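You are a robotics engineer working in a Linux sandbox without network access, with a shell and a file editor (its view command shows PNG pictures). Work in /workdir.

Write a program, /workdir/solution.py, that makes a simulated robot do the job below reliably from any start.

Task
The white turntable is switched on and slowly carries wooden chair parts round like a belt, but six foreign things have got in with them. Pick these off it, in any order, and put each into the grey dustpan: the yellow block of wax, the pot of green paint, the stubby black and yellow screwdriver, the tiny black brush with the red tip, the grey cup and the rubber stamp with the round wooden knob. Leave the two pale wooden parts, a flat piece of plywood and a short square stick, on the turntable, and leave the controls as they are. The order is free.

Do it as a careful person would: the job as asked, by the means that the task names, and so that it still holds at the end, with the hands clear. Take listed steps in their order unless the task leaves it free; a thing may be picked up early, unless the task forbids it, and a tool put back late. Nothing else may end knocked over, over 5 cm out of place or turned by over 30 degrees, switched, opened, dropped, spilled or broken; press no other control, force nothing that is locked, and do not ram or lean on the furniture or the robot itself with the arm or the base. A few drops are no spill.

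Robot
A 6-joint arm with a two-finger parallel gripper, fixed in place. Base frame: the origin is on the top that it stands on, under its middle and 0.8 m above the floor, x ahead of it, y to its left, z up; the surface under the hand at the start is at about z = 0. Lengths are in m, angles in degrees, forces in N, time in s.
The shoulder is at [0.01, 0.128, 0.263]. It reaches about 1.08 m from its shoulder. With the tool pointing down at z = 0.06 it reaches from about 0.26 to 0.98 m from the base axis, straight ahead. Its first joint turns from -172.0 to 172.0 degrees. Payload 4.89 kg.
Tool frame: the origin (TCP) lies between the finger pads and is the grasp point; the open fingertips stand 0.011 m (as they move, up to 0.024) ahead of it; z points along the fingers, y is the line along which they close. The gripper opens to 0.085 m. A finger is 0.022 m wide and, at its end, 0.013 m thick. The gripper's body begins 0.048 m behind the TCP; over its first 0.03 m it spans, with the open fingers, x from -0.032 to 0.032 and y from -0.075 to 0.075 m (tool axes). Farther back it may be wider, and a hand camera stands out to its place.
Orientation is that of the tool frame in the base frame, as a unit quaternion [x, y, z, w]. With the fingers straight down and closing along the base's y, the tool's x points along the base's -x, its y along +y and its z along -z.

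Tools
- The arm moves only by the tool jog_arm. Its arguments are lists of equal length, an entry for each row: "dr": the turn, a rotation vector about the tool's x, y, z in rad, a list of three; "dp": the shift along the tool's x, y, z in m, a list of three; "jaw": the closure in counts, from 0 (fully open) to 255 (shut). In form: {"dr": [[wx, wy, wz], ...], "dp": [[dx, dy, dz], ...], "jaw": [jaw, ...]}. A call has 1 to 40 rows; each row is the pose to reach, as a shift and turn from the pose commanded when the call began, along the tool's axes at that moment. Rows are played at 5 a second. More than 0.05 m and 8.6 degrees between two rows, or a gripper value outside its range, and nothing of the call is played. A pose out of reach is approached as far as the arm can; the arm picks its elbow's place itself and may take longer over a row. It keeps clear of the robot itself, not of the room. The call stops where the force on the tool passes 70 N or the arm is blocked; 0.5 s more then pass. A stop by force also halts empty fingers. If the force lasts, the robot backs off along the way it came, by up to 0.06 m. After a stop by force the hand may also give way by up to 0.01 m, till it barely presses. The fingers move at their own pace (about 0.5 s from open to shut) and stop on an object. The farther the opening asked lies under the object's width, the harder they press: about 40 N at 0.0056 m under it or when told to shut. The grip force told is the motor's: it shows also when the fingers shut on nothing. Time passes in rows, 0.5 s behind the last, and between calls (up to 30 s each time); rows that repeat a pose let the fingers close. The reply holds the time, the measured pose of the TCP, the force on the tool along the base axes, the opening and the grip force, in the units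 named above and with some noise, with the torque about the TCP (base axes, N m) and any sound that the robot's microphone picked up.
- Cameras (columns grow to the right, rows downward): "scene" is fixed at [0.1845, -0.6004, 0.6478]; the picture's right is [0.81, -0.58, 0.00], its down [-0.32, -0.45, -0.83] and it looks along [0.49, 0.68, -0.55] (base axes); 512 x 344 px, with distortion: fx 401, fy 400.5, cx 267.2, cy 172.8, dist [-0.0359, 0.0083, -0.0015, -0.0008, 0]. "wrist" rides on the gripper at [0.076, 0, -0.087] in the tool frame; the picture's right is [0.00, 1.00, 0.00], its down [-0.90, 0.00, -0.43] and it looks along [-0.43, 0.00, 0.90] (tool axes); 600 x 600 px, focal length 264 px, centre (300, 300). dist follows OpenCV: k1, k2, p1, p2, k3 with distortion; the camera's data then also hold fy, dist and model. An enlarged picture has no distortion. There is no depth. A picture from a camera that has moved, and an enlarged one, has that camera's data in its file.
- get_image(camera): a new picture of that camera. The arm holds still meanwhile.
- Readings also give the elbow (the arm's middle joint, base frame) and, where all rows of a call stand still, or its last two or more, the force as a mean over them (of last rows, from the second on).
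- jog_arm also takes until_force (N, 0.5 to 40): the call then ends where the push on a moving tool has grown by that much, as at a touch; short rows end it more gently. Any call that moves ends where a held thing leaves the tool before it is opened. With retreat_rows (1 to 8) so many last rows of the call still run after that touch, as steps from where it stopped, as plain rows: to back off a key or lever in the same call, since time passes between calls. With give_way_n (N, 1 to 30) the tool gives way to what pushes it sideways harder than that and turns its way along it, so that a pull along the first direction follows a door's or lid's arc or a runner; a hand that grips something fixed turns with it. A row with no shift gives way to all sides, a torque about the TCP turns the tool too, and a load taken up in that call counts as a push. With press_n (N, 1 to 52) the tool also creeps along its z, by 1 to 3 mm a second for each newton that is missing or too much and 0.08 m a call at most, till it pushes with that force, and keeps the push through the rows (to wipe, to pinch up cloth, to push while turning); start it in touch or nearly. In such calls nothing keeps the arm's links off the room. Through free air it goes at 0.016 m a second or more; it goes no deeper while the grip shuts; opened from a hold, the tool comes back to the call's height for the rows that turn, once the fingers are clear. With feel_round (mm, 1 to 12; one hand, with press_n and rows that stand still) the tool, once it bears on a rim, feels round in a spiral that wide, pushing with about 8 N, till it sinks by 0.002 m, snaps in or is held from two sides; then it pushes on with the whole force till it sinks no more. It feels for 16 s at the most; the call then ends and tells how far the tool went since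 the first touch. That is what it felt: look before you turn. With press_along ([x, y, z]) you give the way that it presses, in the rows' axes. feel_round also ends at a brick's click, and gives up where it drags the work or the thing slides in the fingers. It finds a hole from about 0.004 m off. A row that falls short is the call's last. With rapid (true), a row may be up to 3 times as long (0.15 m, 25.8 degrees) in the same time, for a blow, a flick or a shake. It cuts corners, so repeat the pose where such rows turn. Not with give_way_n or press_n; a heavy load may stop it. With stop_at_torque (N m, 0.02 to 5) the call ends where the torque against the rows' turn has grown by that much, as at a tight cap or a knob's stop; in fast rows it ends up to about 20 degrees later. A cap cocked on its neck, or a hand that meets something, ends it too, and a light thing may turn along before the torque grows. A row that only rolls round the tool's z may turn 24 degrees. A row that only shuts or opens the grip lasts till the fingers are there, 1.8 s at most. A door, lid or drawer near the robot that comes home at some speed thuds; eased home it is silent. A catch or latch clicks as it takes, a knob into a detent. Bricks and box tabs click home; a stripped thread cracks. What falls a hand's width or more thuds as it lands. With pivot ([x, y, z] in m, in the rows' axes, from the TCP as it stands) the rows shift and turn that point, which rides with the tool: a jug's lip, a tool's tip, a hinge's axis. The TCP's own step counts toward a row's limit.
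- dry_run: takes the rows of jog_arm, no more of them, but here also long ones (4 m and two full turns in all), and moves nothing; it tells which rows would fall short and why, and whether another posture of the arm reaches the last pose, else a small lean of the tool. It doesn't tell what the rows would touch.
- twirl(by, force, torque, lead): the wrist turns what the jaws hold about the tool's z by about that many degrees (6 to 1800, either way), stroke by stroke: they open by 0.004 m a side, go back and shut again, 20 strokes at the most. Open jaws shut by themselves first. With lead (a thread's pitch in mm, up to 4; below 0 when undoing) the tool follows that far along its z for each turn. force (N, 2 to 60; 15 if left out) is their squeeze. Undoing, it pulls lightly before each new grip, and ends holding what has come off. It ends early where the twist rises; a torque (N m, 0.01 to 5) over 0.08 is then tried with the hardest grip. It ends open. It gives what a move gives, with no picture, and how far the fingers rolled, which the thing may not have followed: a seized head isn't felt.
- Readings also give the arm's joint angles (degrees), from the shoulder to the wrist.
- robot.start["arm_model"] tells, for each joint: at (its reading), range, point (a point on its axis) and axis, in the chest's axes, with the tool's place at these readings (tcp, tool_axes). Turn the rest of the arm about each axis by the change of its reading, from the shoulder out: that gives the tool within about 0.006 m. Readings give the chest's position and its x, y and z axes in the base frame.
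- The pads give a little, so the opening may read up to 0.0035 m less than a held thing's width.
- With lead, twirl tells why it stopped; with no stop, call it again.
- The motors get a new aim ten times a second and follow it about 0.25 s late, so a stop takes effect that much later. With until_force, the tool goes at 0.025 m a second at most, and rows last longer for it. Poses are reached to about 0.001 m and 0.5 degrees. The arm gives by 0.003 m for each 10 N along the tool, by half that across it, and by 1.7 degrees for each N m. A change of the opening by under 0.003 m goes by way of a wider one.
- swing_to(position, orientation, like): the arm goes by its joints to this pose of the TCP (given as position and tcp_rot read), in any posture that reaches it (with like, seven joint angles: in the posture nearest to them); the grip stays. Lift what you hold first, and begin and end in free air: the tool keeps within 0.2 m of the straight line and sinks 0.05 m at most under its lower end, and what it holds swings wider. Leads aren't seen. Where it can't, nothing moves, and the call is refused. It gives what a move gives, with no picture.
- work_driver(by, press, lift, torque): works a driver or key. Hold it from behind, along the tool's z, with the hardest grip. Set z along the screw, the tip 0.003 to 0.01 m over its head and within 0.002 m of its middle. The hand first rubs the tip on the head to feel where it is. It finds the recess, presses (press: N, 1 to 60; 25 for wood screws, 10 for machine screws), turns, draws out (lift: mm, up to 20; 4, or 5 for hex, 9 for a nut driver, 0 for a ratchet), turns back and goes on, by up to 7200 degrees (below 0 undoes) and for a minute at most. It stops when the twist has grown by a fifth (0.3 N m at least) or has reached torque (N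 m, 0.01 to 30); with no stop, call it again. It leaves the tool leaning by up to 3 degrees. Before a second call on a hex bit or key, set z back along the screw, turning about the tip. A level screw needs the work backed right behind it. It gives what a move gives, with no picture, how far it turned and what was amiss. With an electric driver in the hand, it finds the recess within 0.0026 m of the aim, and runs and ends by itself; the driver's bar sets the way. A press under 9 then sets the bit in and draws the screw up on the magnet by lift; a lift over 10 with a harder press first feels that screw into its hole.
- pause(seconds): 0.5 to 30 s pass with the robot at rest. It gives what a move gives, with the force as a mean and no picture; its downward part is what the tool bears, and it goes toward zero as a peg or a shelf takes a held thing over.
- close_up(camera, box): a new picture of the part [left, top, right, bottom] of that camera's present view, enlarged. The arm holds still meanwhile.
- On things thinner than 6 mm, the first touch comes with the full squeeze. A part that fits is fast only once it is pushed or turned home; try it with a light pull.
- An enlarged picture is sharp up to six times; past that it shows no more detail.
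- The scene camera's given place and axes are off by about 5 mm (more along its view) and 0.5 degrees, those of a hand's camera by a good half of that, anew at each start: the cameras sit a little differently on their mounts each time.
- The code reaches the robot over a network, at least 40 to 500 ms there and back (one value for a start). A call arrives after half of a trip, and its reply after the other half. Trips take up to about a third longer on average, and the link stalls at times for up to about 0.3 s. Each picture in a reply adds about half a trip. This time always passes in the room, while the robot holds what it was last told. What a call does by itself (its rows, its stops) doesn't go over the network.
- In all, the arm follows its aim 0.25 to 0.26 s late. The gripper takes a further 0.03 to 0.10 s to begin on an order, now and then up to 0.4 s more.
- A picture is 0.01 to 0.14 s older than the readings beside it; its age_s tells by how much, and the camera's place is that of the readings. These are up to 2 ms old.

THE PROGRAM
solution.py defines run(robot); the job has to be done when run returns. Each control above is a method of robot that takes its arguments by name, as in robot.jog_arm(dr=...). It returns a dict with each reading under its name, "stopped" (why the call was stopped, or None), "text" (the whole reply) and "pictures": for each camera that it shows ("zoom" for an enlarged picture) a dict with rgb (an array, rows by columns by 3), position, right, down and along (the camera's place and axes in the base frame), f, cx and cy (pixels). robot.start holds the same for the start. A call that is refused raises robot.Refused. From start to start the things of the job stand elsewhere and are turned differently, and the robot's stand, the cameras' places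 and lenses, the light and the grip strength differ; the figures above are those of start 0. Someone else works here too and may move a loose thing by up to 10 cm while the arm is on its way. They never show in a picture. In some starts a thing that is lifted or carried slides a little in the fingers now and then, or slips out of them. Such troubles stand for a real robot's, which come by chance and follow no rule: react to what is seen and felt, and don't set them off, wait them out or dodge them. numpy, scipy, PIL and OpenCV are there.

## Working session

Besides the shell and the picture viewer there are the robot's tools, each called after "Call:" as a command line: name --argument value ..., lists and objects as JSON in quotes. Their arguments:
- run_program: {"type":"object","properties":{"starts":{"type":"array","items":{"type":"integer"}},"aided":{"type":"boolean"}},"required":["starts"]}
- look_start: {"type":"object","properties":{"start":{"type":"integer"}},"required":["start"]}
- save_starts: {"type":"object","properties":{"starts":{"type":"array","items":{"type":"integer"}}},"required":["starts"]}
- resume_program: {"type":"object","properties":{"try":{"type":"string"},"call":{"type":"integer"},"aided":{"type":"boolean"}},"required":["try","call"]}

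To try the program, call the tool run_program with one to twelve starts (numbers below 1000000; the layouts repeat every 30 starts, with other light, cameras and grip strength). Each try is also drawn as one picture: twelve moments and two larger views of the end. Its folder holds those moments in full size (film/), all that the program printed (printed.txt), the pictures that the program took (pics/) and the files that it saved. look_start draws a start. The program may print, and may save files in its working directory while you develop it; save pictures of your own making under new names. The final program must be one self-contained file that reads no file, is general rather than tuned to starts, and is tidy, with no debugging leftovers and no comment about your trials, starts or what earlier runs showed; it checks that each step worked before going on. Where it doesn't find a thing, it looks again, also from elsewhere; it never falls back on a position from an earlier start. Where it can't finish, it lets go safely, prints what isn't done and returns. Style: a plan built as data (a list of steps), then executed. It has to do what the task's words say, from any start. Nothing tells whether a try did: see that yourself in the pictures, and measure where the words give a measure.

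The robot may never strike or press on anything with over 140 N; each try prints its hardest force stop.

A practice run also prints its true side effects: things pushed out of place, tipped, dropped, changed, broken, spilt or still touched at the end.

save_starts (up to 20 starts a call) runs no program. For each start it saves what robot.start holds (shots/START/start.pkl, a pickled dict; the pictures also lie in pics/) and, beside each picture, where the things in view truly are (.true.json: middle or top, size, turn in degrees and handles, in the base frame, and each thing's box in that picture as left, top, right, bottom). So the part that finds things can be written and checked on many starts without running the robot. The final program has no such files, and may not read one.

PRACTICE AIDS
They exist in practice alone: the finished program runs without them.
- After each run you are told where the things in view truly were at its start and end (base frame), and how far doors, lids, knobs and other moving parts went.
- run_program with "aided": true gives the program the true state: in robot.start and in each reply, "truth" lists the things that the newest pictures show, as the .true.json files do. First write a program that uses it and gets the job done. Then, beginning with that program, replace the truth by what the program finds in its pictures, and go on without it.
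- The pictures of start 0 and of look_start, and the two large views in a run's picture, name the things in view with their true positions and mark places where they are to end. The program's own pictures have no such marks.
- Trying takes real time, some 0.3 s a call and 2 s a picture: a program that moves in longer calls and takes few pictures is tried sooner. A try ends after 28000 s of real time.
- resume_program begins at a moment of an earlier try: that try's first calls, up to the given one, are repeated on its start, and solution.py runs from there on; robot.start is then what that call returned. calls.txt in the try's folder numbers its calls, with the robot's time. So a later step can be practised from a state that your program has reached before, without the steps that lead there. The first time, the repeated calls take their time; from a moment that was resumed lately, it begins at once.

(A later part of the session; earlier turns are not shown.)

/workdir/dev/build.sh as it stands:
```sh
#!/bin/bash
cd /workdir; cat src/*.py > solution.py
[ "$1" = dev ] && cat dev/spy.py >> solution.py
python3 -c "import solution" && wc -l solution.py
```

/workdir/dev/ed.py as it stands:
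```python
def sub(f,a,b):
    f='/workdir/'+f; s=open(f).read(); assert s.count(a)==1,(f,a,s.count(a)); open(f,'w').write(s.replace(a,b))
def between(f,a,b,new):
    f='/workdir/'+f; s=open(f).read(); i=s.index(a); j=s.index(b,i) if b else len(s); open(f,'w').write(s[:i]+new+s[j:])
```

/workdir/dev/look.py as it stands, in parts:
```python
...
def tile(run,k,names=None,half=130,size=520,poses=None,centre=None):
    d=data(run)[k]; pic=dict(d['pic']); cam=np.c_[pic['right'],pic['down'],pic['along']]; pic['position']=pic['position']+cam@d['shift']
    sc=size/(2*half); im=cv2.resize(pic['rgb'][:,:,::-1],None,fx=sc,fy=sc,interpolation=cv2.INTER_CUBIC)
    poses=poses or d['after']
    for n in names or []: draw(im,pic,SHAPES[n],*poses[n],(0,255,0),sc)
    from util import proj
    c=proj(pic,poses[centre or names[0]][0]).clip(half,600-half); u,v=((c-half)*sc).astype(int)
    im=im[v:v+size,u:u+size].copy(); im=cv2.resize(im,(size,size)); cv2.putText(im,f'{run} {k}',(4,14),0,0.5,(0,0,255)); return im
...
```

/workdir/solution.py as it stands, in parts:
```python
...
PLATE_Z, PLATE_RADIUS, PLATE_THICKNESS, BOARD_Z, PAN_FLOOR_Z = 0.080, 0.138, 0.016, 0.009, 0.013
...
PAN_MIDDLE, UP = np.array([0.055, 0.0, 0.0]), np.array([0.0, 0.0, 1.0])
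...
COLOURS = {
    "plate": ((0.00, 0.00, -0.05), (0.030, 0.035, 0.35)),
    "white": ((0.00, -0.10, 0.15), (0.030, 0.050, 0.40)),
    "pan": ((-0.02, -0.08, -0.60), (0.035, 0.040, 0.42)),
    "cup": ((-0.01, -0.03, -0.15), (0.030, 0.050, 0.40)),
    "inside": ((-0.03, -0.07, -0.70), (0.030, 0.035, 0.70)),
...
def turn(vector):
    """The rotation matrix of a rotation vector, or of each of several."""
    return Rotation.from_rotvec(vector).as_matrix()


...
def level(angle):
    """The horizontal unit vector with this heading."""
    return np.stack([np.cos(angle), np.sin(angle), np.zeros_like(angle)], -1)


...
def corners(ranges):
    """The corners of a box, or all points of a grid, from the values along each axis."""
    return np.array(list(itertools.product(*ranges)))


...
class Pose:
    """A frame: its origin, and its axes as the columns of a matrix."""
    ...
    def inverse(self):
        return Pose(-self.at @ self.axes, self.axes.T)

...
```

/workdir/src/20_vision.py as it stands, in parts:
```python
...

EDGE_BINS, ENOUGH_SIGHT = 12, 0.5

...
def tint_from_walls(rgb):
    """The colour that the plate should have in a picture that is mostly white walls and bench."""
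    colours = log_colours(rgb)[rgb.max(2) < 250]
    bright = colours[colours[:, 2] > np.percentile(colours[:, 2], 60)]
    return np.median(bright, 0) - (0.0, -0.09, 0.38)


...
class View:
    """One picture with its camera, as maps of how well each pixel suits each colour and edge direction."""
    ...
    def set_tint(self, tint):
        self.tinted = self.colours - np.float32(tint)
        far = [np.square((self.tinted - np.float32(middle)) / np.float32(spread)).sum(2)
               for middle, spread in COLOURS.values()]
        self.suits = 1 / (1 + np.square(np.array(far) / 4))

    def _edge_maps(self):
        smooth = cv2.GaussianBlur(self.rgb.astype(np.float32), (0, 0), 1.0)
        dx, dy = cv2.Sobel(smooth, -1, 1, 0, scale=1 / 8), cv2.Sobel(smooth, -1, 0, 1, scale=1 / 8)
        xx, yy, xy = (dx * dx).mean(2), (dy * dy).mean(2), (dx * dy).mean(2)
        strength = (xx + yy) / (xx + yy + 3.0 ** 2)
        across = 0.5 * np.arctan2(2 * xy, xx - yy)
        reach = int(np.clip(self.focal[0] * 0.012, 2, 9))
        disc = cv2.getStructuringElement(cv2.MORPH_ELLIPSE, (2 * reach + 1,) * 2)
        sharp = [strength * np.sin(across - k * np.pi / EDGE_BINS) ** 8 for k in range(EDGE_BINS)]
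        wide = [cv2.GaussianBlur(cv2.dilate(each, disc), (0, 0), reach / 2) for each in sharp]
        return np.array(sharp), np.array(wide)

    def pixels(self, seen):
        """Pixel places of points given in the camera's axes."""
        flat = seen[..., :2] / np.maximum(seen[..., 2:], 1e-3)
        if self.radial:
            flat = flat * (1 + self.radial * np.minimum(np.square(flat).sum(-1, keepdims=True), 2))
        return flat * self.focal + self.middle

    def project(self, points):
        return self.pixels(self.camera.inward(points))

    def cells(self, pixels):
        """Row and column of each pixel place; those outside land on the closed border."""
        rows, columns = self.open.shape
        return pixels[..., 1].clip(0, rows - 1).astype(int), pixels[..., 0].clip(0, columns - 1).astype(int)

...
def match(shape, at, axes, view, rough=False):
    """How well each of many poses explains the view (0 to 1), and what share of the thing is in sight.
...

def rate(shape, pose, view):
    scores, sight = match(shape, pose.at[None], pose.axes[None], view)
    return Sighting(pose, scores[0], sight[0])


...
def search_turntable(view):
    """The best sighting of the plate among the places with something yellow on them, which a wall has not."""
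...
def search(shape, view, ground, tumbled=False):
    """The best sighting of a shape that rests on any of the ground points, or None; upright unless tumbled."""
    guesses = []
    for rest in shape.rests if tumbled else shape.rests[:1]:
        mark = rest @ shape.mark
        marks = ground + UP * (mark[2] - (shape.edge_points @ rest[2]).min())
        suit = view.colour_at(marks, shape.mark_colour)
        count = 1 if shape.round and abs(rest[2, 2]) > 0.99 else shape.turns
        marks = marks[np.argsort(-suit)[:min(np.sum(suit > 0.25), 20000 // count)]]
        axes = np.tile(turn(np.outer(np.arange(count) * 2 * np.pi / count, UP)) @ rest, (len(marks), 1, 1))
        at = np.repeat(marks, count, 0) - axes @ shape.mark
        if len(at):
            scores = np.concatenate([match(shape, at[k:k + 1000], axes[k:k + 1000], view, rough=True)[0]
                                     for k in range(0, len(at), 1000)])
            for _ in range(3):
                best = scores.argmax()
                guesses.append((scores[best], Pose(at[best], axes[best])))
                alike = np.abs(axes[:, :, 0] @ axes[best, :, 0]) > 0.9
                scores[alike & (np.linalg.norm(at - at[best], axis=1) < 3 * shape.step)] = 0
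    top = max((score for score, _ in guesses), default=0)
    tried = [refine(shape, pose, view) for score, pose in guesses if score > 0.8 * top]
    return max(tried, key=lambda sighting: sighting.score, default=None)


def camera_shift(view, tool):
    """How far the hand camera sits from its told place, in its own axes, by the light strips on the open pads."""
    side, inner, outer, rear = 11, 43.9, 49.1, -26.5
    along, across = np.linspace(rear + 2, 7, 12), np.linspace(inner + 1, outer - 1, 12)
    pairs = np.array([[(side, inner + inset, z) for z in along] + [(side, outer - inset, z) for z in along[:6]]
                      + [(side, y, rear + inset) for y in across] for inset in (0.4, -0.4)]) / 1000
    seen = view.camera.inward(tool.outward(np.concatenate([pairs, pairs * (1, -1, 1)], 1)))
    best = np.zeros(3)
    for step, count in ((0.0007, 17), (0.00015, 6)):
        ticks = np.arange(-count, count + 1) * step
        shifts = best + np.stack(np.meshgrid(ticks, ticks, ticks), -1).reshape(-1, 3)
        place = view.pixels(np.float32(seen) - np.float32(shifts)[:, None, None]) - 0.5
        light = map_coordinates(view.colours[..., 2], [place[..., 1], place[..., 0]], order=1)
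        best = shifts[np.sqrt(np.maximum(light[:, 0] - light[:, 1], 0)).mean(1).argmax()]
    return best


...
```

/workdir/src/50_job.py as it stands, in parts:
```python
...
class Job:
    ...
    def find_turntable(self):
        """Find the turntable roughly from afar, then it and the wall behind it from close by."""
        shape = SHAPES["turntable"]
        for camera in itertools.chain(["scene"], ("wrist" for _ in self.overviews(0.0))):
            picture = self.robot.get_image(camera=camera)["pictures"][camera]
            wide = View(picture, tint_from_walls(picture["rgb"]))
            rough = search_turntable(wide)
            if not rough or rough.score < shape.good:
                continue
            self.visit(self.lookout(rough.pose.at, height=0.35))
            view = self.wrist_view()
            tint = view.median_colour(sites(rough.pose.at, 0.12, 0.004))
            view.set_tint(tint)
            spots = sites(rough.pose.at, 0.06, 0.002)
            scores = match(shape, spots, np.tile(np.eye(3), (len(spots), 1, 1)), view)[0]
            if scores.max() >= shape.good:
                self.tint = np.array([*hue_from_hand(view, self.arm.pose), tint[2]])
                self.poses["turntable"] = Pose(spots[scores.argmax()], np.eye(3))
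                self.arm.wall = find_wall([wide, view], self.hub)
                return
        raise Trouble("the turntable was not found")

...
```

Call:
run_program --starts '[300,301,302,303,304,305,306,307,308,309]'

```text
start 300: the program ran to its end; ended at 292 s after 104 calls; force stops 0; side effects: none; picture: runs/031_start300/film.png
truly, at the start (base frame, m): beeswax block middle [0.779, -0.089, 0.091], turned -152.0 degrees; dustpan middle [0.545, -0.069, 0.041], turned -60.0 degrees; pot of green paint middle [0.855, -0.137, 0.103], turned -152.0 degrees; stubby screwdriver middle [0.935, -0.095, 0.096], turned -152.0 degrees; stubby brush middle [0.938, -0.005, 0.082], turned -152.0 degrees; paint mixing cup middle [0.87, 0.029, 0.103], turned 20.0 degrees; rubber stamp middle [0.77, 0.005, 0.119], turned 94.0 degrees; grey elbow wire middle [0.503, 0.212, 0.146]; red elbow wire middle [0.501, 0.216, 0.147]; green elbow wire middle [0.5, 0.217, 0.142]; teach arm upper link middle [0.498, 0.227, 0.127], turned to -0.0 degrees (shut 0.0, open 60.0); teach arm fore link middle [0.51, 0.203, 0.09], turned to 0.0 degrees (shut 0.0, open 100.0); teach arm swivel middle [0.498, 0.262, 0.085], turned to -0.0 degrees (shut 0.0, open -45.0); yellow signal wire middle [0.55, 0.255, 0.068]; grey signal wire middle [0.555, 0.254, 0.064]; green signal wire middle [0.548, 0.262, 0.063]
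truly, at the end (base frame, m): beeswax block middle [0.63, -0.109, 0.024], turned 134.0 degrees; dustpan middle [0.545, -0.069, 0.041], turned -60.0 degrees; pot of green paint middle [0.488, -0.117, 0.036], turned -143.0 degrees; stubby screwdriver middle [0.51, -0.172, 0.03], turned 148.0 degrees; stubby brush middle [0.58, -0.153, 0.016], turned 150.0 degrees; paint mixing cup middle [0.56, -0.077, 0.035], turned -32.0 degrees; rubber stamp middle [0.63, -0.037, 0.052], turned 125.0 degrees; lid of the green paint middle [0.488, -0.117, 0.057], turned -143.0 degrees; teach arm fore link middle [0.51, 0.203, 0.09], turned to 0.0 degrees (shut 0.0, open 100.0); plywood offcut middle [0.848, -0.053, 0.085], turned -152.0 degrees; turntable plate middle [0.859, -0.047, 0.072], turned to -17.3 degrees (shut 0.0, open 90.0); red wrist wire middle [0.492, 0.201, 0.048]; spare chair leg middle [0.889, -0.051, 0.085], turned -152.0 degrees; teach arm hand middle [0.495, 0.21, 0.038], turned to 0.0 degrees (shut 0.0, open 110.0); teach arm swivel middle [0.498, 0.262, 0.085], turned to -0.0 degrees (shut 0.0, open -45.0); yellow signal wire middle [0.55, 0.255, 0.068]
truly, parts that move: teach arm upper link turns from 0 (shut) to 60 (open) degrees: -0 at the start, -0 to -0 on the way, -0 at the end; teach arm fore link turns from 0 (shut) to 100 (open) degrees: 0 at the start, 0 to 0 on the way, 0 at the end; teach arm swivel turns from 0 (shut) to -45 (open) degrees: -0 at the start, -0 to -0 on the way, -0 at the end; turntable plate turns from 0 (shut) to 90 (open) degrees: -17.2 at the start, -17.3 to -17.1 on the way, -17.3 at the end; teach arm hand turns from 0 (shut) to 110 (open) degrees: 0 at the start, 0 to 0 on the way, 0 at the end; turntable knob turns from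 -135 (shut) to 135 (open) degrees: 25 at the start, 25 to 25 on the way, 25 at the end; yellow play button slides from 0 (shut) to 1 (open) mm: -0 at the start, -0 to -0 on the way, -0 at the end; power switch turns from 0 (shut) to 28 (open) degrees: 28 at the start, 28 to 28 on the way, 28 at the end

start 301: the program ran to its end; ended at 274 s after 102 calls; force stops 0; side effects: none; picture: runs/031_start301/film.png
truly, at the start (base frame, m): beeswax block middle [0.777, -0.099, 0.091], turned -170.0 degrees; dustpan middle [0.475, -0.1, 0.041], turned 4.0 degrees; pot of green paint middle [0.855, -0.137, 0.103], turned -152.0 degrees; stubby screwdriver middle [0.935, -0.095, 0.096], turned -152.0 degrees; stubby brush middle [0.897, 0.005, 0.082], turned 36.0 degrees; paint mixing cup middle [0.862, 0.043, 0.103], turned -152.0 degrees; rubber stamp middle [0.766, -0.024, 0.119], turned 32.0 degrees; red elbow wire middle [0.501, 0.216, 0.147]; green elbow wire middle [0.5, 0.217, 0.142]; teach arm upper link middle [0.498, 0.227, 0.127], turned to -0.0 degrees (shut 0.0, open 60.0); teach arm fore link middle [0.51, 0.203, 0.09], turned to 0.0 degrees (shut 0.0, open 100.0); teach arm swivel middle [0.498, 0.262, 0.085], turned to -0.0 degrees (shut 0.0, open -45.0); teach arm hand middle [0.495, 0.21, 0.038], turned to 0.0 degrees (shut 0.0, open 110.0); yellow signal wire middle [0.55, 0.255, 0.068]; grey signal wire middle [0.555, 0.254, 0.064]; green signal wire middle [0.548, 0.262, 0.063]
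truly, at the end (base frame, m): beeswax block middle [0.559, -0.045, 0.024], turned -176.0 degrees; dustpan middle [0.475, -0.1, 0.041], turned 4.0 degrees; pot of green paint middle [0.494, -0.169, 0.036], turned 160.0 degrees; stubby screwdriver middle [0.553, -0.175, 0.03], turned -154.0 degrees; stubby brush middle [0.571, -0.107, 0.016], turned 19.0 degrees; paint mixing cup middle [0.486, -0.091, 0.035], turned 179.0 degrees; rubber stamp middle [0.482, -0.011, 0.052], turned 8.0 degrees; lid of the green paint middle [0.493, -0.169, 0.057], turned 160.0 degrees; teach arm upper link middle [0.498, 0.227, 0.127], turned to -0.0 degrees (shut 0.0, open 60.0); teach arm fore link middle [0.51, 0.203, 0.09], turned to 0.0 degrees (shut 0.0, open 100.0); red wrist wire middle [0.492, 0.201, 0.048]; teach arm hand middle [0.495, 0.21, 0.038], turned to 0.0 degrees (shut 0.0, open 110.0); plywood offcut middle [0.848, -0.053, 0.085], turned -152.0 degrees; teach arm swivel middle [0.498, 0.262, 0.085], turned to -0.0 degrees (shut 0.0, open -45.0); yellow signal wire middle [0.55, 0.255, 0.068]; grey signal wire middle [0.555, 0.254, 0.064]
truly, parts that move: teach arm upper link turns from 0 (shut) to 60 (open) degrees: -0 at the start, -0 to -0 on the way, -0 at the end; teach arm fore link turns from 0 (shut) to 100 (open) degrees: 0 at the start, 0 to 0 on the way, 0 at the end; teach arm swivel turns from 0 (shut) to -45 (open) degrees: -0 at the start, -0 to -0 on the way, -0 at the end; teach arm hand turns from 0 (shut) to 110 (open) degrees: 0 at the start, 0 to 0 on the way, 0 at the end; turntable plate turns from 0 (shut) to 90 (open) degrees: -17.2 at the start, -18 to -17 on the way, -17.2 at the end; turntable knob turns from -135 (shut) to 135 (open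) degrees: 25 at the start, 25 to 25 on the way, 25 at the end

start 302: the program did not end by itself; ended at 5 s after 3 calls; force stops 0; side effects: none; picture: runs/031_start302/film.png
truly, at the start (base frame, m): beeswax block middle [0.736, -0.057, 0.091], turned -129.0 degrees; dustpan middle [0.386, -0.103, 0.041], turned 27.0 degrees; pot of green paint middle [0.82, -0.102, 0.103], turned -152.0 degrees; stubby screwdriver middle [0.899, -0.06, 0.096], turned -152.0 degrees; stubby brush middle [0.903, 0.03, 0.082], turned -152.0 degrees; paint mixing cup middle [0.866, 0.076, 0.103], turned -111.0 degrees; rubber stamp middle [0.756, 0.056, 0.119], turned -78.0 degrees; grey elbow wire middle [0.467, 0.247, 0.146]; red elbow wire middle [0.466, 0.251, 0.147]; green elbow wire middle [0.465, 0.252, 0.142]; teach arm upper link middle [0.463, 0.262, 0.127], turned to -0.0 degrees (shut 0.0, open 60.0); teach arm fore link middle [0.475, 0.238, 0.09], turned to 0.0 degrees (shut 0.0, open 100.0); yellow signal wire middle [0.514, 0.291, 0.068]; grey signal wire middle [0.519, 0.289, 0.064]; plywood offcut middle [0.813, -0.018, 0.085], turned -152.0 degrees; green signal wire middle [0.513, 0.297, 0.063]
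truly, at the end (base frame, m): beeswax block middle [0.736, -0.057, 0.091], turned -129.0 degrees; dustpan middle [0.386, -0.103, 0.041], turned 27.0 degrees; pot of green paint middle [0.82, -0.102, 0.103], turned -152.0 degrees; stubby screwdriver middle [0.899, -0.06, 0.096], turned -152.0 degrees; stubby brush middle [0.903, 0.03, 0.082], turned -152.0 degrees; paint mixing cup middle [0.866, 0.076, 0.103], turned -111.0 degrees; rubber stamp middle [0.756, 0.056, 0.119], turned -78.0 degrees; lid of the green paint middle [0.82, -0.102, 0.124], turned -152.0 degrees; plywood offcut middle [0.813, -0.018, 0.085], turned -152.0 degrees; spare chair leg middle [0.853, -0.016, 0.085], turned -152.0 degrees; turntable plate middle [0.823, -0.012, 0.072], turned to -17.2 degrees (shut 0.0, open 90.0); servo lead middle [0.844, 0.178, 0.011]
truly, parts that move: teach arm upper link turns from 0 (shut) to 60 (open) degrees: -0 at the start, -0 to -0 on the way, -0 at the end; teach arm fore link turns from 0 (shut) to 100 (open) degrees: 0 at the start, 0 to 0 on the way, 0 at the end; turntable plate turns from 0 (shut) to 90 (open) degrees: -17.2 at the start, -17.2 to -17.2 on the way, -17.2 at the end

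start 303: the program ran to its end; ended at 277 s after 102 calls; force stops 0; side effects: none; picture: runs/031_start303/film.png
truly, at the start (base frame, m): beeswax block middle [0.775, -0.069, 0.091], turned -60.0 degrees; dustpan middle [0.538, -0.076, 0.041], turned 115.0 degrees; pot of green paint middle [0.855, -0.137, 0.103], turned -152.0 degrees; stubby screwdriver middle [0.935, -0.096, 0.096], turned -152.0 degrees; stubby brush middle [0.935, 0.013, 0.082], turned 16.0 degrees; paint mixing cup middle [0.862, 0.043, 0.103], turned -152.0 degrees; rubber stamp middle [0.772, 0.019, 0.119], turned -133.0 degrees; teach arm upper link middle [0.498, 0.227, 0.127], turned to -0.0 degrees (shut 0.0, open 60.0); teach arm fore link middle [0.51, 0.203, 0.09], turned to 0.0 degrees (shut 0.0, open 100.0); teach arm swivel middle [0.498, 0.262, 0.085], turned to -0.0 degrees (shut 0.0, open -45.0); yellow signal wire middle [0.55, 0.255, 0.068]; grey signal wire middle [0.555, 0.254, 0.064]; green signal wire middle [0.548, 0.262, 0.063]; sleeved lead middle [0.535, 0.28, 0.053]; black potentiometer lead middle [0.54, 0.269, 0.035]; teach arm hand middle [0.495, 0.21, 0.038], turned to 0.0 degrees (shut 0.0, open 110.0)
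truly, at the end (base frame, m): beeswax block middle [0.551, 0.018, 0.024], turned -95.0 degrees; dustpan middle [0.538, -0.076, 0.041], turned 115.0 degrees; pot of green paint middle [0.463, -0.094, 0.036], turned -152.0 degrees; stubby screwdriver middle [0.436, -0.037, 0.03], turned -109.0 degrees; stubby brush middle [0.493, 0.018, 0.016], turned -5.0 degrees; paint mixing cup middle [0.54, -0.059, 0.035], turned -143.0 degrees; rubber stamp middle [0.603, -0.029, 0.052], turned -93.0 degrees; lid of the green paint middle [0.463, -0.094, 0.057], turned -152.0 degrees; grey elbow wire middle [0.503, 0.211, 0.146]; red elbow wire middle [0.501, 0.216, 0.147]; green elbow wire middle [0.5, 0.217, 0.142]; teach arm upper link middle [0.498, 0.227, 0.127], turned to -0.0 degrees (shut 0.0, open 60.0); teach arm fore link middle [0.51, 0.203, 0.09], turned to 0.0 degrees (shut 0.0, open 100.0); red wrist wire middle [0.492, 0.2, 0.048]; teach arm hand middle [0.495, 0.21, 0.038], turned to 0.0 degrees (shut 0.0, open 110.0); teach arm swivel middle [0.498, 0.262, 0.085], turned to -0.0 degrees (shut 0.0, open -45.0)
truly, parts that move: teach arm upper link turns from 0 (shut) to 60 (open) degrees: -0 at the start, -0 to -0 on the way, -0 at the end; teach arm fore link turns from 0 (shut) to 100 (open) degrees: 0 at the start, 0 to 0 on the way, 0 at the end; teach arm swivel turns from 0 (shut) to -45 (open) degrees: -0 at the start, -0 to -0 on the way, -0 at the end; teach arm hand turns from 0 (shut) to 110 (open) degrees: 0 at the start, 0 to 0 on the way, 0 at the end; turntable plate turns from 0 (shut) to 90 (open) degrees: -17.2 at the start, -17.3 to -16.1 on the way, -16.1 at the end; turntable knob turns from -135 (shut) to 135 (open) degrees: 25 at the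 start, 25 to 25 on the way, 25 at the end; yellow play button slides from 0 (shut) to 1 (open) mm: -0 at the start, -0 to -0 on the way, -0 at the end

start 304: the program ran to its end; ended at 288 s after 102 calls; force stops 0; side effects: none; picture: runs/031_start304/film.png
truly, at the start (base frame, m): beeswax block middle [0.814, -0.125, 0.091], turned -152.0 degrees; dustpan middle [0.589, -0.091, 0.041], turned 70.0 degrees; pot of green paint middle [0.891, -0.173, 0.103], turned -152.0 degrees; stubby screwdriver middle [0.97, -0.131, 0.096], turned -152.0 degrees; stubby brush middle [0.974, -0.041, 0.082], turned -152.0 degrees; paint mixing cup middle [0.897, 0.007, 0.103], turned -152.0 degrees; rubber stamp middle [0.806, -0.015, 0.119], turned -167.0 degrees; red elbow wire middle [0.537, 0.18, 0.147]; green elbow wire middle [0.535, 0.181, 0.142]; grey elbow wire middle [0.538, 0.176, 0.146]; teach arm upper link middle [0.533, 0.192, 0.127], turned to -0.0 degrees (shut 0.0, open 60.0); teach arm swivel middle [0.534, 0.226, 0.085], turned to -0.0 degrees (shut 0.0, open -45.0); yellow signal wire middle [0.585, 0.22, 0.068]; teach arm fore link middle [0.545, 0.167, 0.09], turned to 0.0 degrees (shut 0.0, open 100.0); green signal wire middle [0.584, 0.227, 0.063]; sleeved lead middle [0.571, 0.245, 0.053]
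truly, at the end (base frame, m): beeswax block middle [0.664, -0.031, 0.024], turned -110.0 degrees; dustpan middle [0.589, -0.091, 0.041], turned 70.0 degrees; pot of green paint middle [0.532, -0.064, 0.036], turned -154.0 degrees; stubby screwdriver middle [0.538, 0.004, 0.03], turned -141.0 degrees; stubby brush middle [0.611, -0.004, 0.016], turned -125.0 degrees; paint mixing cup middle [0.602, -0.084, 0.035], turned -168.0 degrees; rubber stamp middle [0.668, -0.107, 0.052], turned -138.0 degrees; lid of the green paint middle [0.532, -0.065, 0.057], turned -154.0 degrees; grey elbow wire middle [0.538, 0.176, 0.146]; red elbow wire middle [0.537, 0.18, 0.147]; green elbow wire middle [0.535, 0.181, 0.142]; teach arm upper link middle [0.533, 0.192, 0.127], turned to -0.0 degrees (shut 0.0, open 60.0); teach arm fore link middle [0.545, 0.167, 0.09], turned to 0.0 degrees (shut 0.0, open 100.0); red wrist wire middle [0.527, 0.165, 0.048]; teach arm swivel middle [0.534, 0.226, 0.085], turned to -0.0 degrees (shut 0.0, open -45.0); teach arm hand middle [0.53, 0.175, 0.038], turned to 0.0 degrees (shut 0.0, open 110.0)
truly, parts that move: teach arm upper link turns from 0 (shut) to 60 (open) degrees: -0 at the start, -0 to -0 on the way, -0 at the end; teach arm swivel turns from 0 (shut) to -45 (open) degrees: -0 at the start, -0 to -0 on the way, -0 at the end; teach arm fore link turns from 0 (shut) to 100 (open) degrees: 0 at the start, 0 to 0 on the way, 0 at the end; turntable plate turns from 0 (shut) to 90 (open) degrees: -17.2 at the start, -17.5 to -17 on the way, -17.2 at the end; teach arm hand turns from 0 (shut) to 110 (open) degrees: 0 at the start, 0 to 0 on the way, 0 at the end; turntable knob turns from -135 (shut) to 135 (open) degrees: 25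 at the start, 25 to 25 on the way, 25 at the end; yellow play button slides from 0 (shut) to 1 (open) mm: -0 at the start, -0 to -0 on the way, -0 at the end

start 305: the program ran to its end; ended at 256 s after 102 calls; force stops 0; side effects: none; picture: runs/031_start305/film.png
truly, at the start (base frame, m): beeswax block middle [0.814, -0.125, 0.091], turned -152.0 degrees; dustpan middle [0.582, -0.096, 0.041], turned -1.0 degrees; pot of green paint middle [0.891, -0.173, 0.103], turned -152.0 degrees; stubby screwdriver middle [0.97, -0.131, 0.096], turned -152.0 degrees; stubby brush middle [0.968, -0.007, 0.082], turned -59.0 degrees; paint mixing cup middle [0.897, 0.007, 0.103], turned -152.0 degrees; rubber stamp middle [0.794, -0.053, 0.119], turned -141.0 degrees; teach arm upper link middle [0.533, 0.192, 0.127], turned to -0.0 degrees (shut 0.0, open 60.0); teach arm fore link middle [0.545, 0.167, 0.09], turned to 0.0 degrees (shut 0.0, open 100.0); teach arm swivel middle [0.534, 0.226, 0.085], turned to -0.0 degrees (shut 0.0, open -45.0); lid of the red paint middle [0.308, 0.23, 0.045], turned -135.0 degrees; teach arm hand middle [0.53, 0.175, 0.038], turned to 0.0 degrees (shut 0.0, open 110.0); yellow signal wire middle [0.585, 0.22, 0.068]; lid of the blue paint middle [0.251, 0.173, 0.045], turned -135.0 degrees; green signal wire middle [0.584, 0.227, 0.063]; grey signal wire middle [0.59, 0.218, 0.064]
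truly, at the end (base frame, m): beeswax block middle [0.673, -0.033, 0.024], turned 179.0 degrees; dustpan middle [0.582, -0.096, 0.041], turned -1.0 degrees; pot of green paint middle [0.595, -0.166, 0.036], turned 175.0 degrees; stubby screwdriver middle [0.656, -0.177, 0.03], turned -150.0 degrees; stubby brush middle [0.677, -0.106, 0.016], turned -46.0 degrees; paint mixing cup middle [0.596, -0.087, 0.035], turned -162.0 degrees; rubber stamp middle [0.597, -0.007, 0.052], turned -178.0 degrees; lid of the green paint middle [0.595, -0.166, 0.057], turned 175.0 degrees; grey elbow wire middle [0.538, 0.176, 0.146]; red elbow wire middle [0.537, 0.18, 0.147]; green elbow wire middle [0.535, 0.181, 0.142]; teach arm upper link middle [0.533, 0.192, 0.127], turned to -0.0 degrees (shut 0.0, open 60.0); teach arm fore link middle [0.545, 0.167, 0.09], turned to 0.0 degrees (shut 0.0, open 100.0); plywood offcut middle [0.883, -0.088, 0.085], turned -152.0 degrees; turntable plate middle [0.894, -0.083, 0.072], turned to -17.2 degrees (shut 0.0, open 90.0); red wrist wire middle [0.527, 0.165, 0.048]
truly, parts that move: teach arm upper link turns from 0 (shut) to 60 (open) degrees: -0 at the start, -0 to -0 on the way, -0 at the end; teach arm fore link turns from 0 (shut) to 100 (open) degrees: 0 at the start, 0 to 0 on the way, 0 at the end; teach arm swivel turns from 0 (shut) to -45 (open) degrees: -0 at the start, -0 to -0 on the way, -0 at the end; teach arm hand turns from 0 (shut) to 110 (open) degrees: 0 at the start, 0 to 0 on the way, 0 at the end; turntable plate turns from 0 (shut) to 90 (open) degrees: -17.2 at the start, -17.3 to -17.1 on the way, -17.2 at the end; turntable knob turns from -135 (shut) to 135 (open) degrees: 25 at the start, 25 to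 25 on the way, 25 at the end; yellow play button slides from 0 (shut) to 1 (open) mm: -0 at the start, -0 to -0 on the way, -0 at the end

start 306: the program ran to its end; ended at 274 s after 102 calls; force stops 0; side effects: none; picture: runs/031_start306/film.png
truly, at the start (base frame, m): beeswax block middle [0.814, -0.125, 0.091], turned -152.0 degrees; dustpan middle [0.564, -0.108, 0.041], turned 124.0 degrees; pot of green paint middle [0.891, -0.173, 0.103], turned -152.0 degrees; stubby screwdriver middle [0.97, -0.131, 0.096], turned -152.0 degrees; stubby brush middle [0.979, -0.054, 0.082], turned -82.0 degrees; paint mixing cup middle [0.879, 0.017, 0.103], turned -151.0 degrees; rubber stamp middle [0.795, -0.036, 0.119], turned 25.0 degrees
truly, at the end (base frame, m): beeswax block middle [0.549, -0.018, 0.024], turned 124.0 degrees; dustpan middle [0.564, -0.108, 0.041], turned 124.0 degrees; pot of green paint middle [0.503, -0.134, 0.036], turned -144.0 degrees; stubby screwdriver middle [0.457, -0.094, 0.03], turned -85.0 degrees; stubby brush middle [0.489, -0.043, 0.016], turned -101.0 degrees; paint mixing cup middle [0.562, -0.094, 0.035], turned -132.0 degrees; rubber stamp middle [0.624, -0.054, 0.052], turned -23.0 degrees; lid of the green paint middle [0.503, -0.135, 0.057], turned -144.0 degrees; grey elbow wire middle [0.538, 0.176, 0.146]; red elbow wire middle [0.537, 0.18, 0.147]; green elbow wire middle [0.535, 0.182, 0.142]; teach arm upper link middle [0.533, 0.192, 0.127], turned to -0.0 degrees (shut 0.0, open 60.0); teach arm fore link middle [0.545, 0.168, 0.09], turned to 0.0 degrees (shut 0.0, open 100.0); red wrist wire middle [0.527, 0.165, 0.048]; teach arm hand middle [0.53, 0.175, 0.038], turned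 to 0.0 degrees (shut 0.0, open 110.0); teach arm swivel middle [0.534, 0.227, 0.085], turned to -0.0 degrees (shut 0.0, open -45.0)
truly, parts that move: turntable plate turns from 0 (shut) to 90 (open) degrees: -17.2 at the start, -17.4 to -17.1 on the way, -17.2 at the end; teach arm fore link turns from 0 (shut) to 100 (open) degrees: 0 at the start, 0 to 0 on the way, 0 at the end; teach arm upper link turns from 0 (shut) to 60 (open) degrees: -0 at the start, -0 to -0 on the way, -0 at the end; teach arm swivel turns from 0 (shut) to -45 (open) degrees: -0 at the start, -0 to -0 on the way, -0 at the end; teach arm hand turns from 0 (shut) to 110 (open) degrees: 0 at the start, 0 to 0 on the way, 0 at the end; turntable knob turns from -135 (shut) to 135 (open) degrees: 25 at the start, 25 to 25 on the way, 25 at the end; yellow play button slides from 0 (shut) to 1 (open) mm: -0 at the start, -0 to -0 on the way, -0 at the end

start 307: the program ran to its end; ended at 334 s after 115 calls; force stops 0; side effects: none; picture: runs/031_start307/film.png
truly, at the start (base frame, m): beeswax block middle [0.814, -0.125, 0.091], turned -152.0 degrees; dustpan middle [0.581, -0.096, 0.041], turned 119.0 degrees; pot of green paint middle [0.891, -0.173, 0.103], turned -152.0 degrees; stubby screwdriver middle [0.97, -0.131, 0.096], turned -152.0 degrees; stubby brush middle [0.957, -0.017, 0.082], turned 29.0 degrees; paint mixing cup middle [0.897, 0.007, 0.103], turned -152.0 degrees; rubber stamp middle [0.818, -0.035, 0.119], turned -152.0 degrees
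truly, at the end (base frame, m): beeswax block middle [0.577, 0.007, 0.024], turned -136.0 degrees; dustpan middle [0.581, -0.096, 0.041], turned 119.0 degrees; pot of green paint middle [0.518, -0.116, 0.036], turned -149.0 degrees; stubby screwdriver middle [0.475, -0.072, 0.029], turned -90.0 degrees; stubby brush middle [0.514, -0.028, 0.016], turned -16.0 degrees; paint mixing cup middle [0.582, -0.081, 0.035], turned -170.0 degrees; rubber stamp middle [0.645, -0.024, 0.028], turned -174.0 degrees; lid of the green paint middle [0.518, -0.116, 0.057], turned -149.0 degrees; grey elbow wire middle [0.538, 0.176, 0.146]; red elbow wire middle [0.537, 0.18, 0.147]; green elbow wire middle [0.535, 0.182, 0.142]; teach arm upper link middle [0.533, 0.192, 0.127], turned to -0.0 degrees (shut 0.0, open 60.0); teach arm fore link middle [0.545, 0.168, 0.09], turned to 0.0 degrees (shut 0.0, open 100.0); red wrist wire middle [0.527, 0.165, 0.048]; teach arm hand middle [0.53, 0.175, 0.038], turned to 0.0 degrees (shut 0.0, open 110.0); teach arm swivel middle [0.534, 0.227, 0.085], turned to -0.0 degrees (shut 0.0, open -45.0)
truly, parts that move: turntable plate turns from 0 (shut) to 90 (open) degrees: -17.2 at the start, -17.3 to -15.5 on the way, -16.1 at the end; teach arm upper link turns from 0 (shut) to 60 (open) degrees: -0 at the start, -0 to -0 on the way, -0 at the end; teach arm fore link turns from 0 (shut) to 100 (open) degrees: 0 at the start, 0 to 0 on the way, 0 at the end; teach arm swivel turns from 0 (shut) to -45 (open) degrees: -0 at the start, -0 to -0 on the way, -0 at the end; teach arm hand turns from 0 (shut) to 110 (open) degrees: 0 at the start, 0 to 0 on the way, 0 at the end; turntable knob turns from -135 (shut) to 135 (open) degrees: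 25 at the start, 25 to 25 on the way, 25 at the end; yellow play button slides from 0 (shut) to 1 (open) mm: -0 at the start, -0 to -0 on the way, -0 at the end; power switch turns from 0 (shut) to 28 (open) degrees: 28 at the start, 28 to 28 on the way, 28 at the end
put: the stamp slipped out of the fingers
pick: the screwdriver slipped out of the fingers

start 308: the program ran to its end; ended at 278 s after 102 calls; force stops 0; side effects: none; picture: runs/031_start308/film.png
truly, at the start (base frame, m): beeswax block middle [0.779, -0.089, 0.091], turned -152.0 degrees; dustpan middle [0.529, -0.066, 0.044], turned 43.0 degrees; pot of green paint middle [0.855, -0.137, 0.103], turned -152.0 degrees; stubby screwdriver middle [0.935, -0.095, 0.096], turned -152.0 degrees; stubby brush middle [0.938, -0.005, 0.082], turned -152.0 degrees; paint mixing cup middle [0.862, 0.043, 0.103], turned -152.0 degrees; rubber stamp middle [0.787, 0.019, 0.119], turned -81.0 degrees; teach arm upper link middle [0.498, 0.227, 0.127], turned to -0.0 degrees (shut 0.0, open 60.0); teach arm swivel middle [0.498, 0.262, 0.085], turned to -0.0 degrees (shut 0.0, open -45.0); yellow signal wire middle [0.55, 0.255, 0.068]; green signal wire middle [0.548, 0.262, 0.063]; sleeved lead middle [0.535, 0.28, 0.053]; grey signal wire middle [0.555, 0.254, 0.064]; teach arm fore link middle [0.51, 0.203, 0.09], turned to 0.0 degrees (shut 0.0, open 100.0); white potentiometer lead middle [0.525, 0.284, 0.045]; red potentiometer lead middle [0.537, 0.267, 0.037]
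truly, at the end (base frame, m): beeswax block middle [0.633, -0.055, 0.024], turned -137.0 degrees; dustpan middle [0.527, -0.067, 0.041], turned 43.0 degrees; pot of green paint middle [0.489, -0.015, 0.036], turned -151.0 degrees; stubby screwdriver middle [0.519, 0.037, 0.029], turned -166.0 degrees; stubby brush middle [0.589, 0.002, 0.015], turned -152.0 degrees; paint mixing cup middle [0.542, -0.065, 0.035], turned -131.0 degrees; rubber stamp middle [0.597, -0.124, 0.051], turned -136.0 degrees; lid of the green paint middle [0.489, -0.015, 0.057], turned -151.0 degrees; grey elbow wire middle [0.503, 0.212, 0.146]; red elbow wire middle [0.501, 0.216, 0.147]; green elbow wire middle [0.5, 0.217, 0.142]; teach arm upper link middle [0.498, 0.227, 0.127], turned to -0.0 degrees (shut 0.0, open 60.0); teach arm fore link middle [0.51, 0.203, 0.09], turned to 0.0 degrees (shut 0.0, open 100.0); red wrist wire middle [0.492, 0.201, 0.048]; teach arm hand middle [0.495, 0.21, 0.038], turned to 0.0 degrees (shut 0.0, open 110.0); teach arm swivel middle [0.498, 0.262, 0.085], turned to -0.0 degrees (shut 0.0, open -45.0)
truly, parts that move: teach arm upper link turns from 0 (shut) to 60 (open) degrees: -0 at the start, -0 to -0 on the way, -0 at the end; teach arm swivel turns from 0 (shut) to -45 (open) degrees: -0 at the start, -0 to -0 on the way, -0 at the end; teach arm fore link turns from 0 (shut) to 100 (open) degrees: 0 at the start, 0 to 0 on the way, 0 at the end; turntable plate turns from 0 (shut) to 90 (open) degrees: -17.2 at the start, -17.3 to -17.1 on the way, -17.3 at the end; teach arm hand turns from 0 (shut) to 110 (open) degrees: 0 at the start, 0 to 0 on the way, 0 at the end; turntable knob turns from -135 (shut) to 135 (open) degrees: 25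 at the start, 25 to 25 on the way, 25 at the end; yellow play button slides from 0 (shut) to 1 (open) mm: -0 at the start, -0 to -0 on the way, -0 at the end

start 309: the program ran to its end; ended at 295 s after 104 calls; force stops 0; side effects: none; picture: runs/031_start309/film.png
truly, at the start (base frame, m): beeswax block middle [0.779, -0.089, 0.091], turned -152.0 degrees; dustpan middle [0.597, -0.079, 0.041], turned 115.0 degrees; pot of green paint middle [0.855, -0.137, 0.103], turned -152.0 degrees; stubby screwdriver middle [0.935, -0.095, 0.096], turned -152.0 degrees; stubby brush middle [0.906, 0.002, 0.082], turned -166.0 degrees; paint mixing cup middle [0.836, 0.054, 0.103], turned 14.0 degrees; rubber stamp middle [0.773, -0.023, 0.119], turned 41.0 degrees
truly, at the end (base frame, m): beeswax block middle [0.607, 0.018, 0.024], turned -64.0 degrees; dustpan middle [0.597, -0.079, 0.041], turned 115.0 degrees; pot of green paint middle [0.526, -0.099, 0.036], turned -152.0 degrees; stubby screwdriver middle [0.504, -0.037, 0.03], turned -110.0 degrees; stubby brush middle [0.559, -0.01, 0.016], turned -50.0 degrees; paint mixing cup middle [0.594, -0.069, 0.035], turned 14.0 degrees; rubber stamp middle [0.665, -0.032, 0.052], turned 93.0 degrees; lid of the green paint middle [0.526, -0.099, 0.057], turned -152.0 degrees; grey elbow wire middle [0.503, 0.212, 0.146]; red elbow wire middle [0.501, 0.216, 0.147]; green elbow wire middle [0.5, 0.217, 0.142]; teach arm upper link middle [0.498, 0.227, 0.127], turned to -0.0 degrees (shut 0.0, open 60.0); teach arm fore link middle [0.51, 0.203, 0.09], turned to 0.0 degrees (shut 0.0, open 100.0); red wrist wire middle [0.492, 0.201, 0.048]; teach arm hand middle [0.495, 0.21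, 0.038], turned to 0.0 degrees (shut 0.0, open 110.0); teach arm swivel middle [0.498, 0.262, 0.085], turned to -0.0 degrees (shut 0.0, open -45.0)
truly, parts that move: turntable plate turns from 0 (shut) to 90 (open) degrees: -17.2 at the start, -17.3 to -16.9 on the way, -16.9 at the end; teach arm fore link turns from 0 (shut) to 100 (open) degrees: 0 at the start, 0 to 0 on the way, 0 at the end; teach arm upper link turns from 0 (shut) to 60 (open) degrees: -0 at the start, -0 to -0 on the way, -0 at the end; teach arm swivel turns from 0 (shut) to -45 (open) degrees: -0 at the start, -0 to -0 on the way, -0 at the end; teach arm hand turns from 0 (shut) to 110 (open) degrees: 0 at the start, 0 to 0 on the way, 0 at the end; turntable knob turns from -135 (shut) to 135 (open) degrees: 25 at the start, 25 to 25 on the way, 25 at the end; yellow play button slides from 0 (shut) to 1 (open) mm: -0 at the start, -0 to -0 on the way, -0 at the end; power switch turns from 0 (shut) to 28 (open) degrees: 28 at the start, 28 to 28 on the way, 28 at the end
```

```bash
cd /workdir && ls -la runs/031_start302 runs/031_start302/pics; cat runs/031_start302/calls.txt; echo ---; cat runs/031_start302/printed.txt; echo ---; head -6 runs/031_start301/calls.txt; free -m; cat /sys/fs/cgroup/memory.max /sys/fs/cgroup/memory.peak /sys/fs/cgroup/memory.events 2>/dev/null; df -h /workdir /tmp
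```

```text
runs/031_start302:
total 984
drwxr-xr-x   4 agent agent   4096 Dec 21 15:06 .
drwxr-xr-x 101 agent agent   4096 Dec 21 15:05 ..
-rw-r--r--   1 agent agent     52 Jan  1  1970 calls.txt
drwxr-xr-x   2 agent agent   4096 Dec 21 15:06 film
-rw-r--r--   1 agent agent 920805 Jan  1  1970 film.png
drwxr-xr-x   2 agent agent   4096 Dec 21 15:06 pics
-rw-r--r--   1 agent agent      0 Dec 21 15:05 printed.txt
-rw-r--r--   1 agent agent  63029 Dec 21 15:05 solution.py

runs/031_start302/pics:
total 1400
drwxr-xr-x 2 agent agent   4096 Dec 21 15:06 .
drwxr-xr-x 4 agent agent   4096 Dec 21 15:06 ..
-rw-r--r-- 1 agent agent    278 Jan  1  1970 000_scene.json
-rw-r--r-- 1 agent agent 241805 Jan  1  1970 000_scene.png
-rw-r--r-- 1 agent agent    194 Jan  1  1970 000_wrist.json
-rw-r--r-- 1 agent agent 459625 Jan  1  1970 000_wrist.png
-rw-r--r-- 1 agent agent    278 Jan  1  1970 001_scene.json
-rw-r--r-- 1 agent agent 241877 Jan  1  1970 001_scene.png
-rw-r--r-- 1 agent agent    201 Jan  1  1970 003_wrist.json
-rw-r--r-- 1 agent agent 451457 Jan  1  1970 003_wrist.png
1 1.9 s get_image
2 5.0 s jog_arm
3 5.1 s get_image
---
---
1 1.6 s get_image
2 6.3 s jog_arm
3 6.5 s get_image
4 15.6 s jog_arm
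5 15.8 s get_image
6 22.3 s jog_arm
               total        used        free      shared  buff/cache   available
Mem:            3987         347        3519          13         339        3639
Swap:              0           0           0
Filesystem      Size  Used Avail Use% Mounted on
/dev/vda        252G  4.9G   77G   7% /
/dev/vda        252G  4.9G   77G   7% /
```

```bash
cd /workdir && python3 - <<'E'
import sys; sys.path.insert(0,'dev')
from ed import *
sub('src/20_vision.py','''        far = [np.square((self.tinted - np.float32(middle)) / np.float32(spread)).sum(2)
               for middle, spread in COLOURS.values()]
        self.suits = 1 / (1 + np.square(np.array(far) / 4))
''','''        self.suits = np.empty((len(COLOURS), *self.open.shape), np.float32)
        for suit, (middle, spread) in zip(self.suits, COLOURS.values()):
            far = np.square((self.tinted - np.float32(middle)) / np.float32(spread)).sum(2)
            suit[:] = 1 / (1 + np.square(far / 4))
''')
sub('src/20_vision.py','''        sharp = [strength * np.sin(across - k * np.pi / EDGE_BINS) ** 8 for k in range(EDGE_BINS)]
        wide = [cv2.GaussianBlur(cv2.dilate(each, disc), (0, 0), reach / 2) for each in sharp]
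        return np.array(sharp), np.array(wide)
''','''        sharp, wide = np.empty((2, EDGE_BINS, *strength.shape), np.float32)
        for k in range(EDGE_BINS):
            sharp[k] = strength * np.sin(across - k * np.pi / EDGE_BINS) ** 8
            wide[k] = cv2.GaussianBlur(cv2.dilate(sharp[k], disc), (0, 0), reach / 2)
        return sharp, wide
''')
sub('src/20_vision.py','''def rate(shape, pose, view):''','''def match_all(shape, at, axes, view, rough=False):
    """The scores of very many poses, a batch at a time to spare memory."""
    return np.concatenate([match(shape, at[k:k + BATCH], axes[k:k + BATCH], view, rough)[0]
                           for k in range(0, len(at), BATCH)])


def rate(shape, pose, view):''')
sub('src/20_vision.py','''            scores = np.concatenate([match(shape, at[k:k + 1000], axes[k:k + 1000], view, rough=True)[0]
                                     for k in range(0, len(at), 1000)])
''','''            scores = match_all(shape, at, axes, view, rough=True)
''')
sub('src/20_vision.py','EDGE_BINS, ENOUGH_SIGHT = 12, 0.5','EDGE_BINS, ENOUGH_SIGHT, BATCH = 12, 0.5, 500')
sub('src/50_job.py','scores = match(shape, spots, np.tile(np.eye(3), (len(spots), 1, 1)), view)[0]','scores = match_all(shape, spots, np.tile(np.eye(3), (len(spots), 1, 1)), view)')
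between('src/20_vision.py','    best = np.zeros(3)\n    for step, count',None,'''
    def contrast(shifts):
        place = view.pixels(np.float32(seen) - np.float32(shifts)[:, None, None]) - 0.5
        light = map_coordinates(view.colours[..., 2], [place[..., 1], place[..., 0]], order=1)
        return np.sqrt(np.maximum(light[:, 0] - light[:, 1], 0)).mean(1)

    best = np.zeros(3)
    for step, count in ((0.0007, 17), (0.00015, 6)):
        shifts = best + corners([np.arange(-count, count + 1) * step] * 3)
        best = shifts[np.argmax([contrast(batch) for batch in np.split(shifts, 2 * count + 1)])]
    return best


def seam_votes(view, hub, points, side):
    """For each of some parallel lines of points on the bench, how much darker it is than white on both its sides."""
    cell, eye = view.cells(view.project(points)), view.camera.at
    colours = view.tinted[cell]
    clear = np.linalg.norm(eye + (points - eye) * (1 - PLATE_Z / eye[2]) - hub, axis=-1) > PLATE_RADIUS + 0.01
    usable = clear & (view.open[cell] > 0) & (np.abs(colours[..., :2] - (0, -0.09)).max(-1) < 0.07)
    usable = usable[side:-side] & usable[:-2 * side] & usable[2 * side:]
    light = colours[..., 2]
    beside = np.minimum(light[:-2 * side], light[2 * side:])
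    return (usable * (beside > -0.3) * (beside - light[side:-side]).clip(-0.05, 0.15)).sum(1)


def find_wall(views, hub):
    """The wall behind the turntable, by the dark seam at its foot, as a pose whose x points into it."""
    angles, gaps = np.radians(np.arange(0, 360, 1.0)), np.arange(0.11, 0.34, 0.002)
    along, side, votes = np.arange(-0.5, 0.5, 0.01), 7, []
    for angle in angles:
        points = hub * [1, 1, 0] + level(angle) * gaps[:, None, None] + level(angle + np.pi / 2) * along[:, None]
        votes.append(sum(seam_votes(view, hub, points, side) for view in views))
    row, column = np.unravel_index(np.argmax(votes), np.shape(votes))
    return Pose(hub + level(angles[row]) * gaps[column + side], turn(UP * angles[row]))
''')
sub('dev/t_mem.py',"lambda:match(shape,spots,np.tile(np.eye(3),(len(spots),1,1)),view)[0])","lambda:match_all(shape,spots,np.tile(np.eye(3),(len(spots),1,1)),view))")
E
dev/build.sh; awk 'length>120' solution.py; python3 dev/t_mem.py; cat > dev/t_same.py <<'E'
import sys,importlib.util,pickle,glob,json,numpy as np,cv2
def mod(p,n):
    s=importlib.util.spec_from_file_location(n,p); m=importlib.util.module_from_spec(s); sys.modules[n]=m; s.loader.exec_module(m); return m
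A=mod('/workdir/runs/031_start302/solution.py','old'); B=mod('/workdir/solution.py','new')
def load(p):
    j=json.load(open(p[:-4]+'.json')); j['rgb']=cv2.imread(p)[:,:,::-1].copy(); return j
for R in sorted(glob.glob('/workdir/runs/031_*'))[:6]:
    out=[]
    for M in (A,B):
        w=sorted(glob.glob(R+'/pics/*_wrist.png')); p0=load(w[0]); tint=M.tint_from_walls(p0['rgb']); v0=M.View(p0,tint)
        tool=v0.camera*M.Pose(np.array([0.076,0,-0.087]),np.c_[[0,1,0],[-0.9026,0,-0.4305],[-0.4305,0,0.9026]]).inverse()
        sp=load(R+'/pics/001_scene.png'); wide=M.View(sp,M.tint_from_walls(sp['rgb'])); r=M.search_turntable(wide); v=M.View(load(w[1]),tint)
        wall=M.find_wall([wide,v],r.pose.at)
        out.append([M.camera_shift(v0,tool),r.pose.at,wall.at,v.suits,v.edges,v.wide_edges])
    print(R[-8:],[float(np.abs(a-b).max()) for a,b in zip(*out)])
E
python3 dev/t_same.py
```

```text
1262 solution.py
View             peak     88 MB  0.4 s   rss max 182 MB
camera_shift     peak      7 MB  0.5 s   rss max 182 MB
[ 1.1  -1.1  -0.15]
search_tt        peak      8 MB  0.3 s   rss max 203 MB
match            peak     15 MB  0.3 s   rss max 283 MB
[ 0.82 -0.01  0.08] 0.6908653109136935
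find_wall        peak      2 MB  1.9 s   rss max 283 MB
[ 0.95 -0.14  0.08] -45.00000000000002
pan search       peak     18 MB  1.3 s   rss max 381 MB
search stamp     peak     10 MB  0.9 s   rss max 381 MB
search cup       peak     12 MB  4.6 s   rss max 381 MB
search pot       peak     10 MB  0.5 s   rss max 381 MB
search screwdriver peak      9 MB  0.4 s   rss max 381 MB
search wax       peak      6 MB  0.5 s   rss max 381 MB
search brush     peak      8 MB  0.3 s   rss max 381 MB
plans            peak     75 MB  23.7 s   rss max 452 MB
fallen grip      peak     72 MB  5.2 s   rss max 452 MB
start300 [0.0, 0.0, 0.0, 0.0, 0.0, 0.0]
start301 [0.0, 0.0, 0.0, 0.0, 0.0, 0.0]
start302 [0.0, 0.0, 0.0, 0.0, 0.0, 0.0]
start303 [0.0, 0.0, 0.0, 0.0, 0.0, 0.0]
start304 [0.0, 0.0, 0.0, 0.0, 0.0, 0.0]
start305 [0.0, 0.0, 0.0, 0.0, 0.0, 0.0]
```

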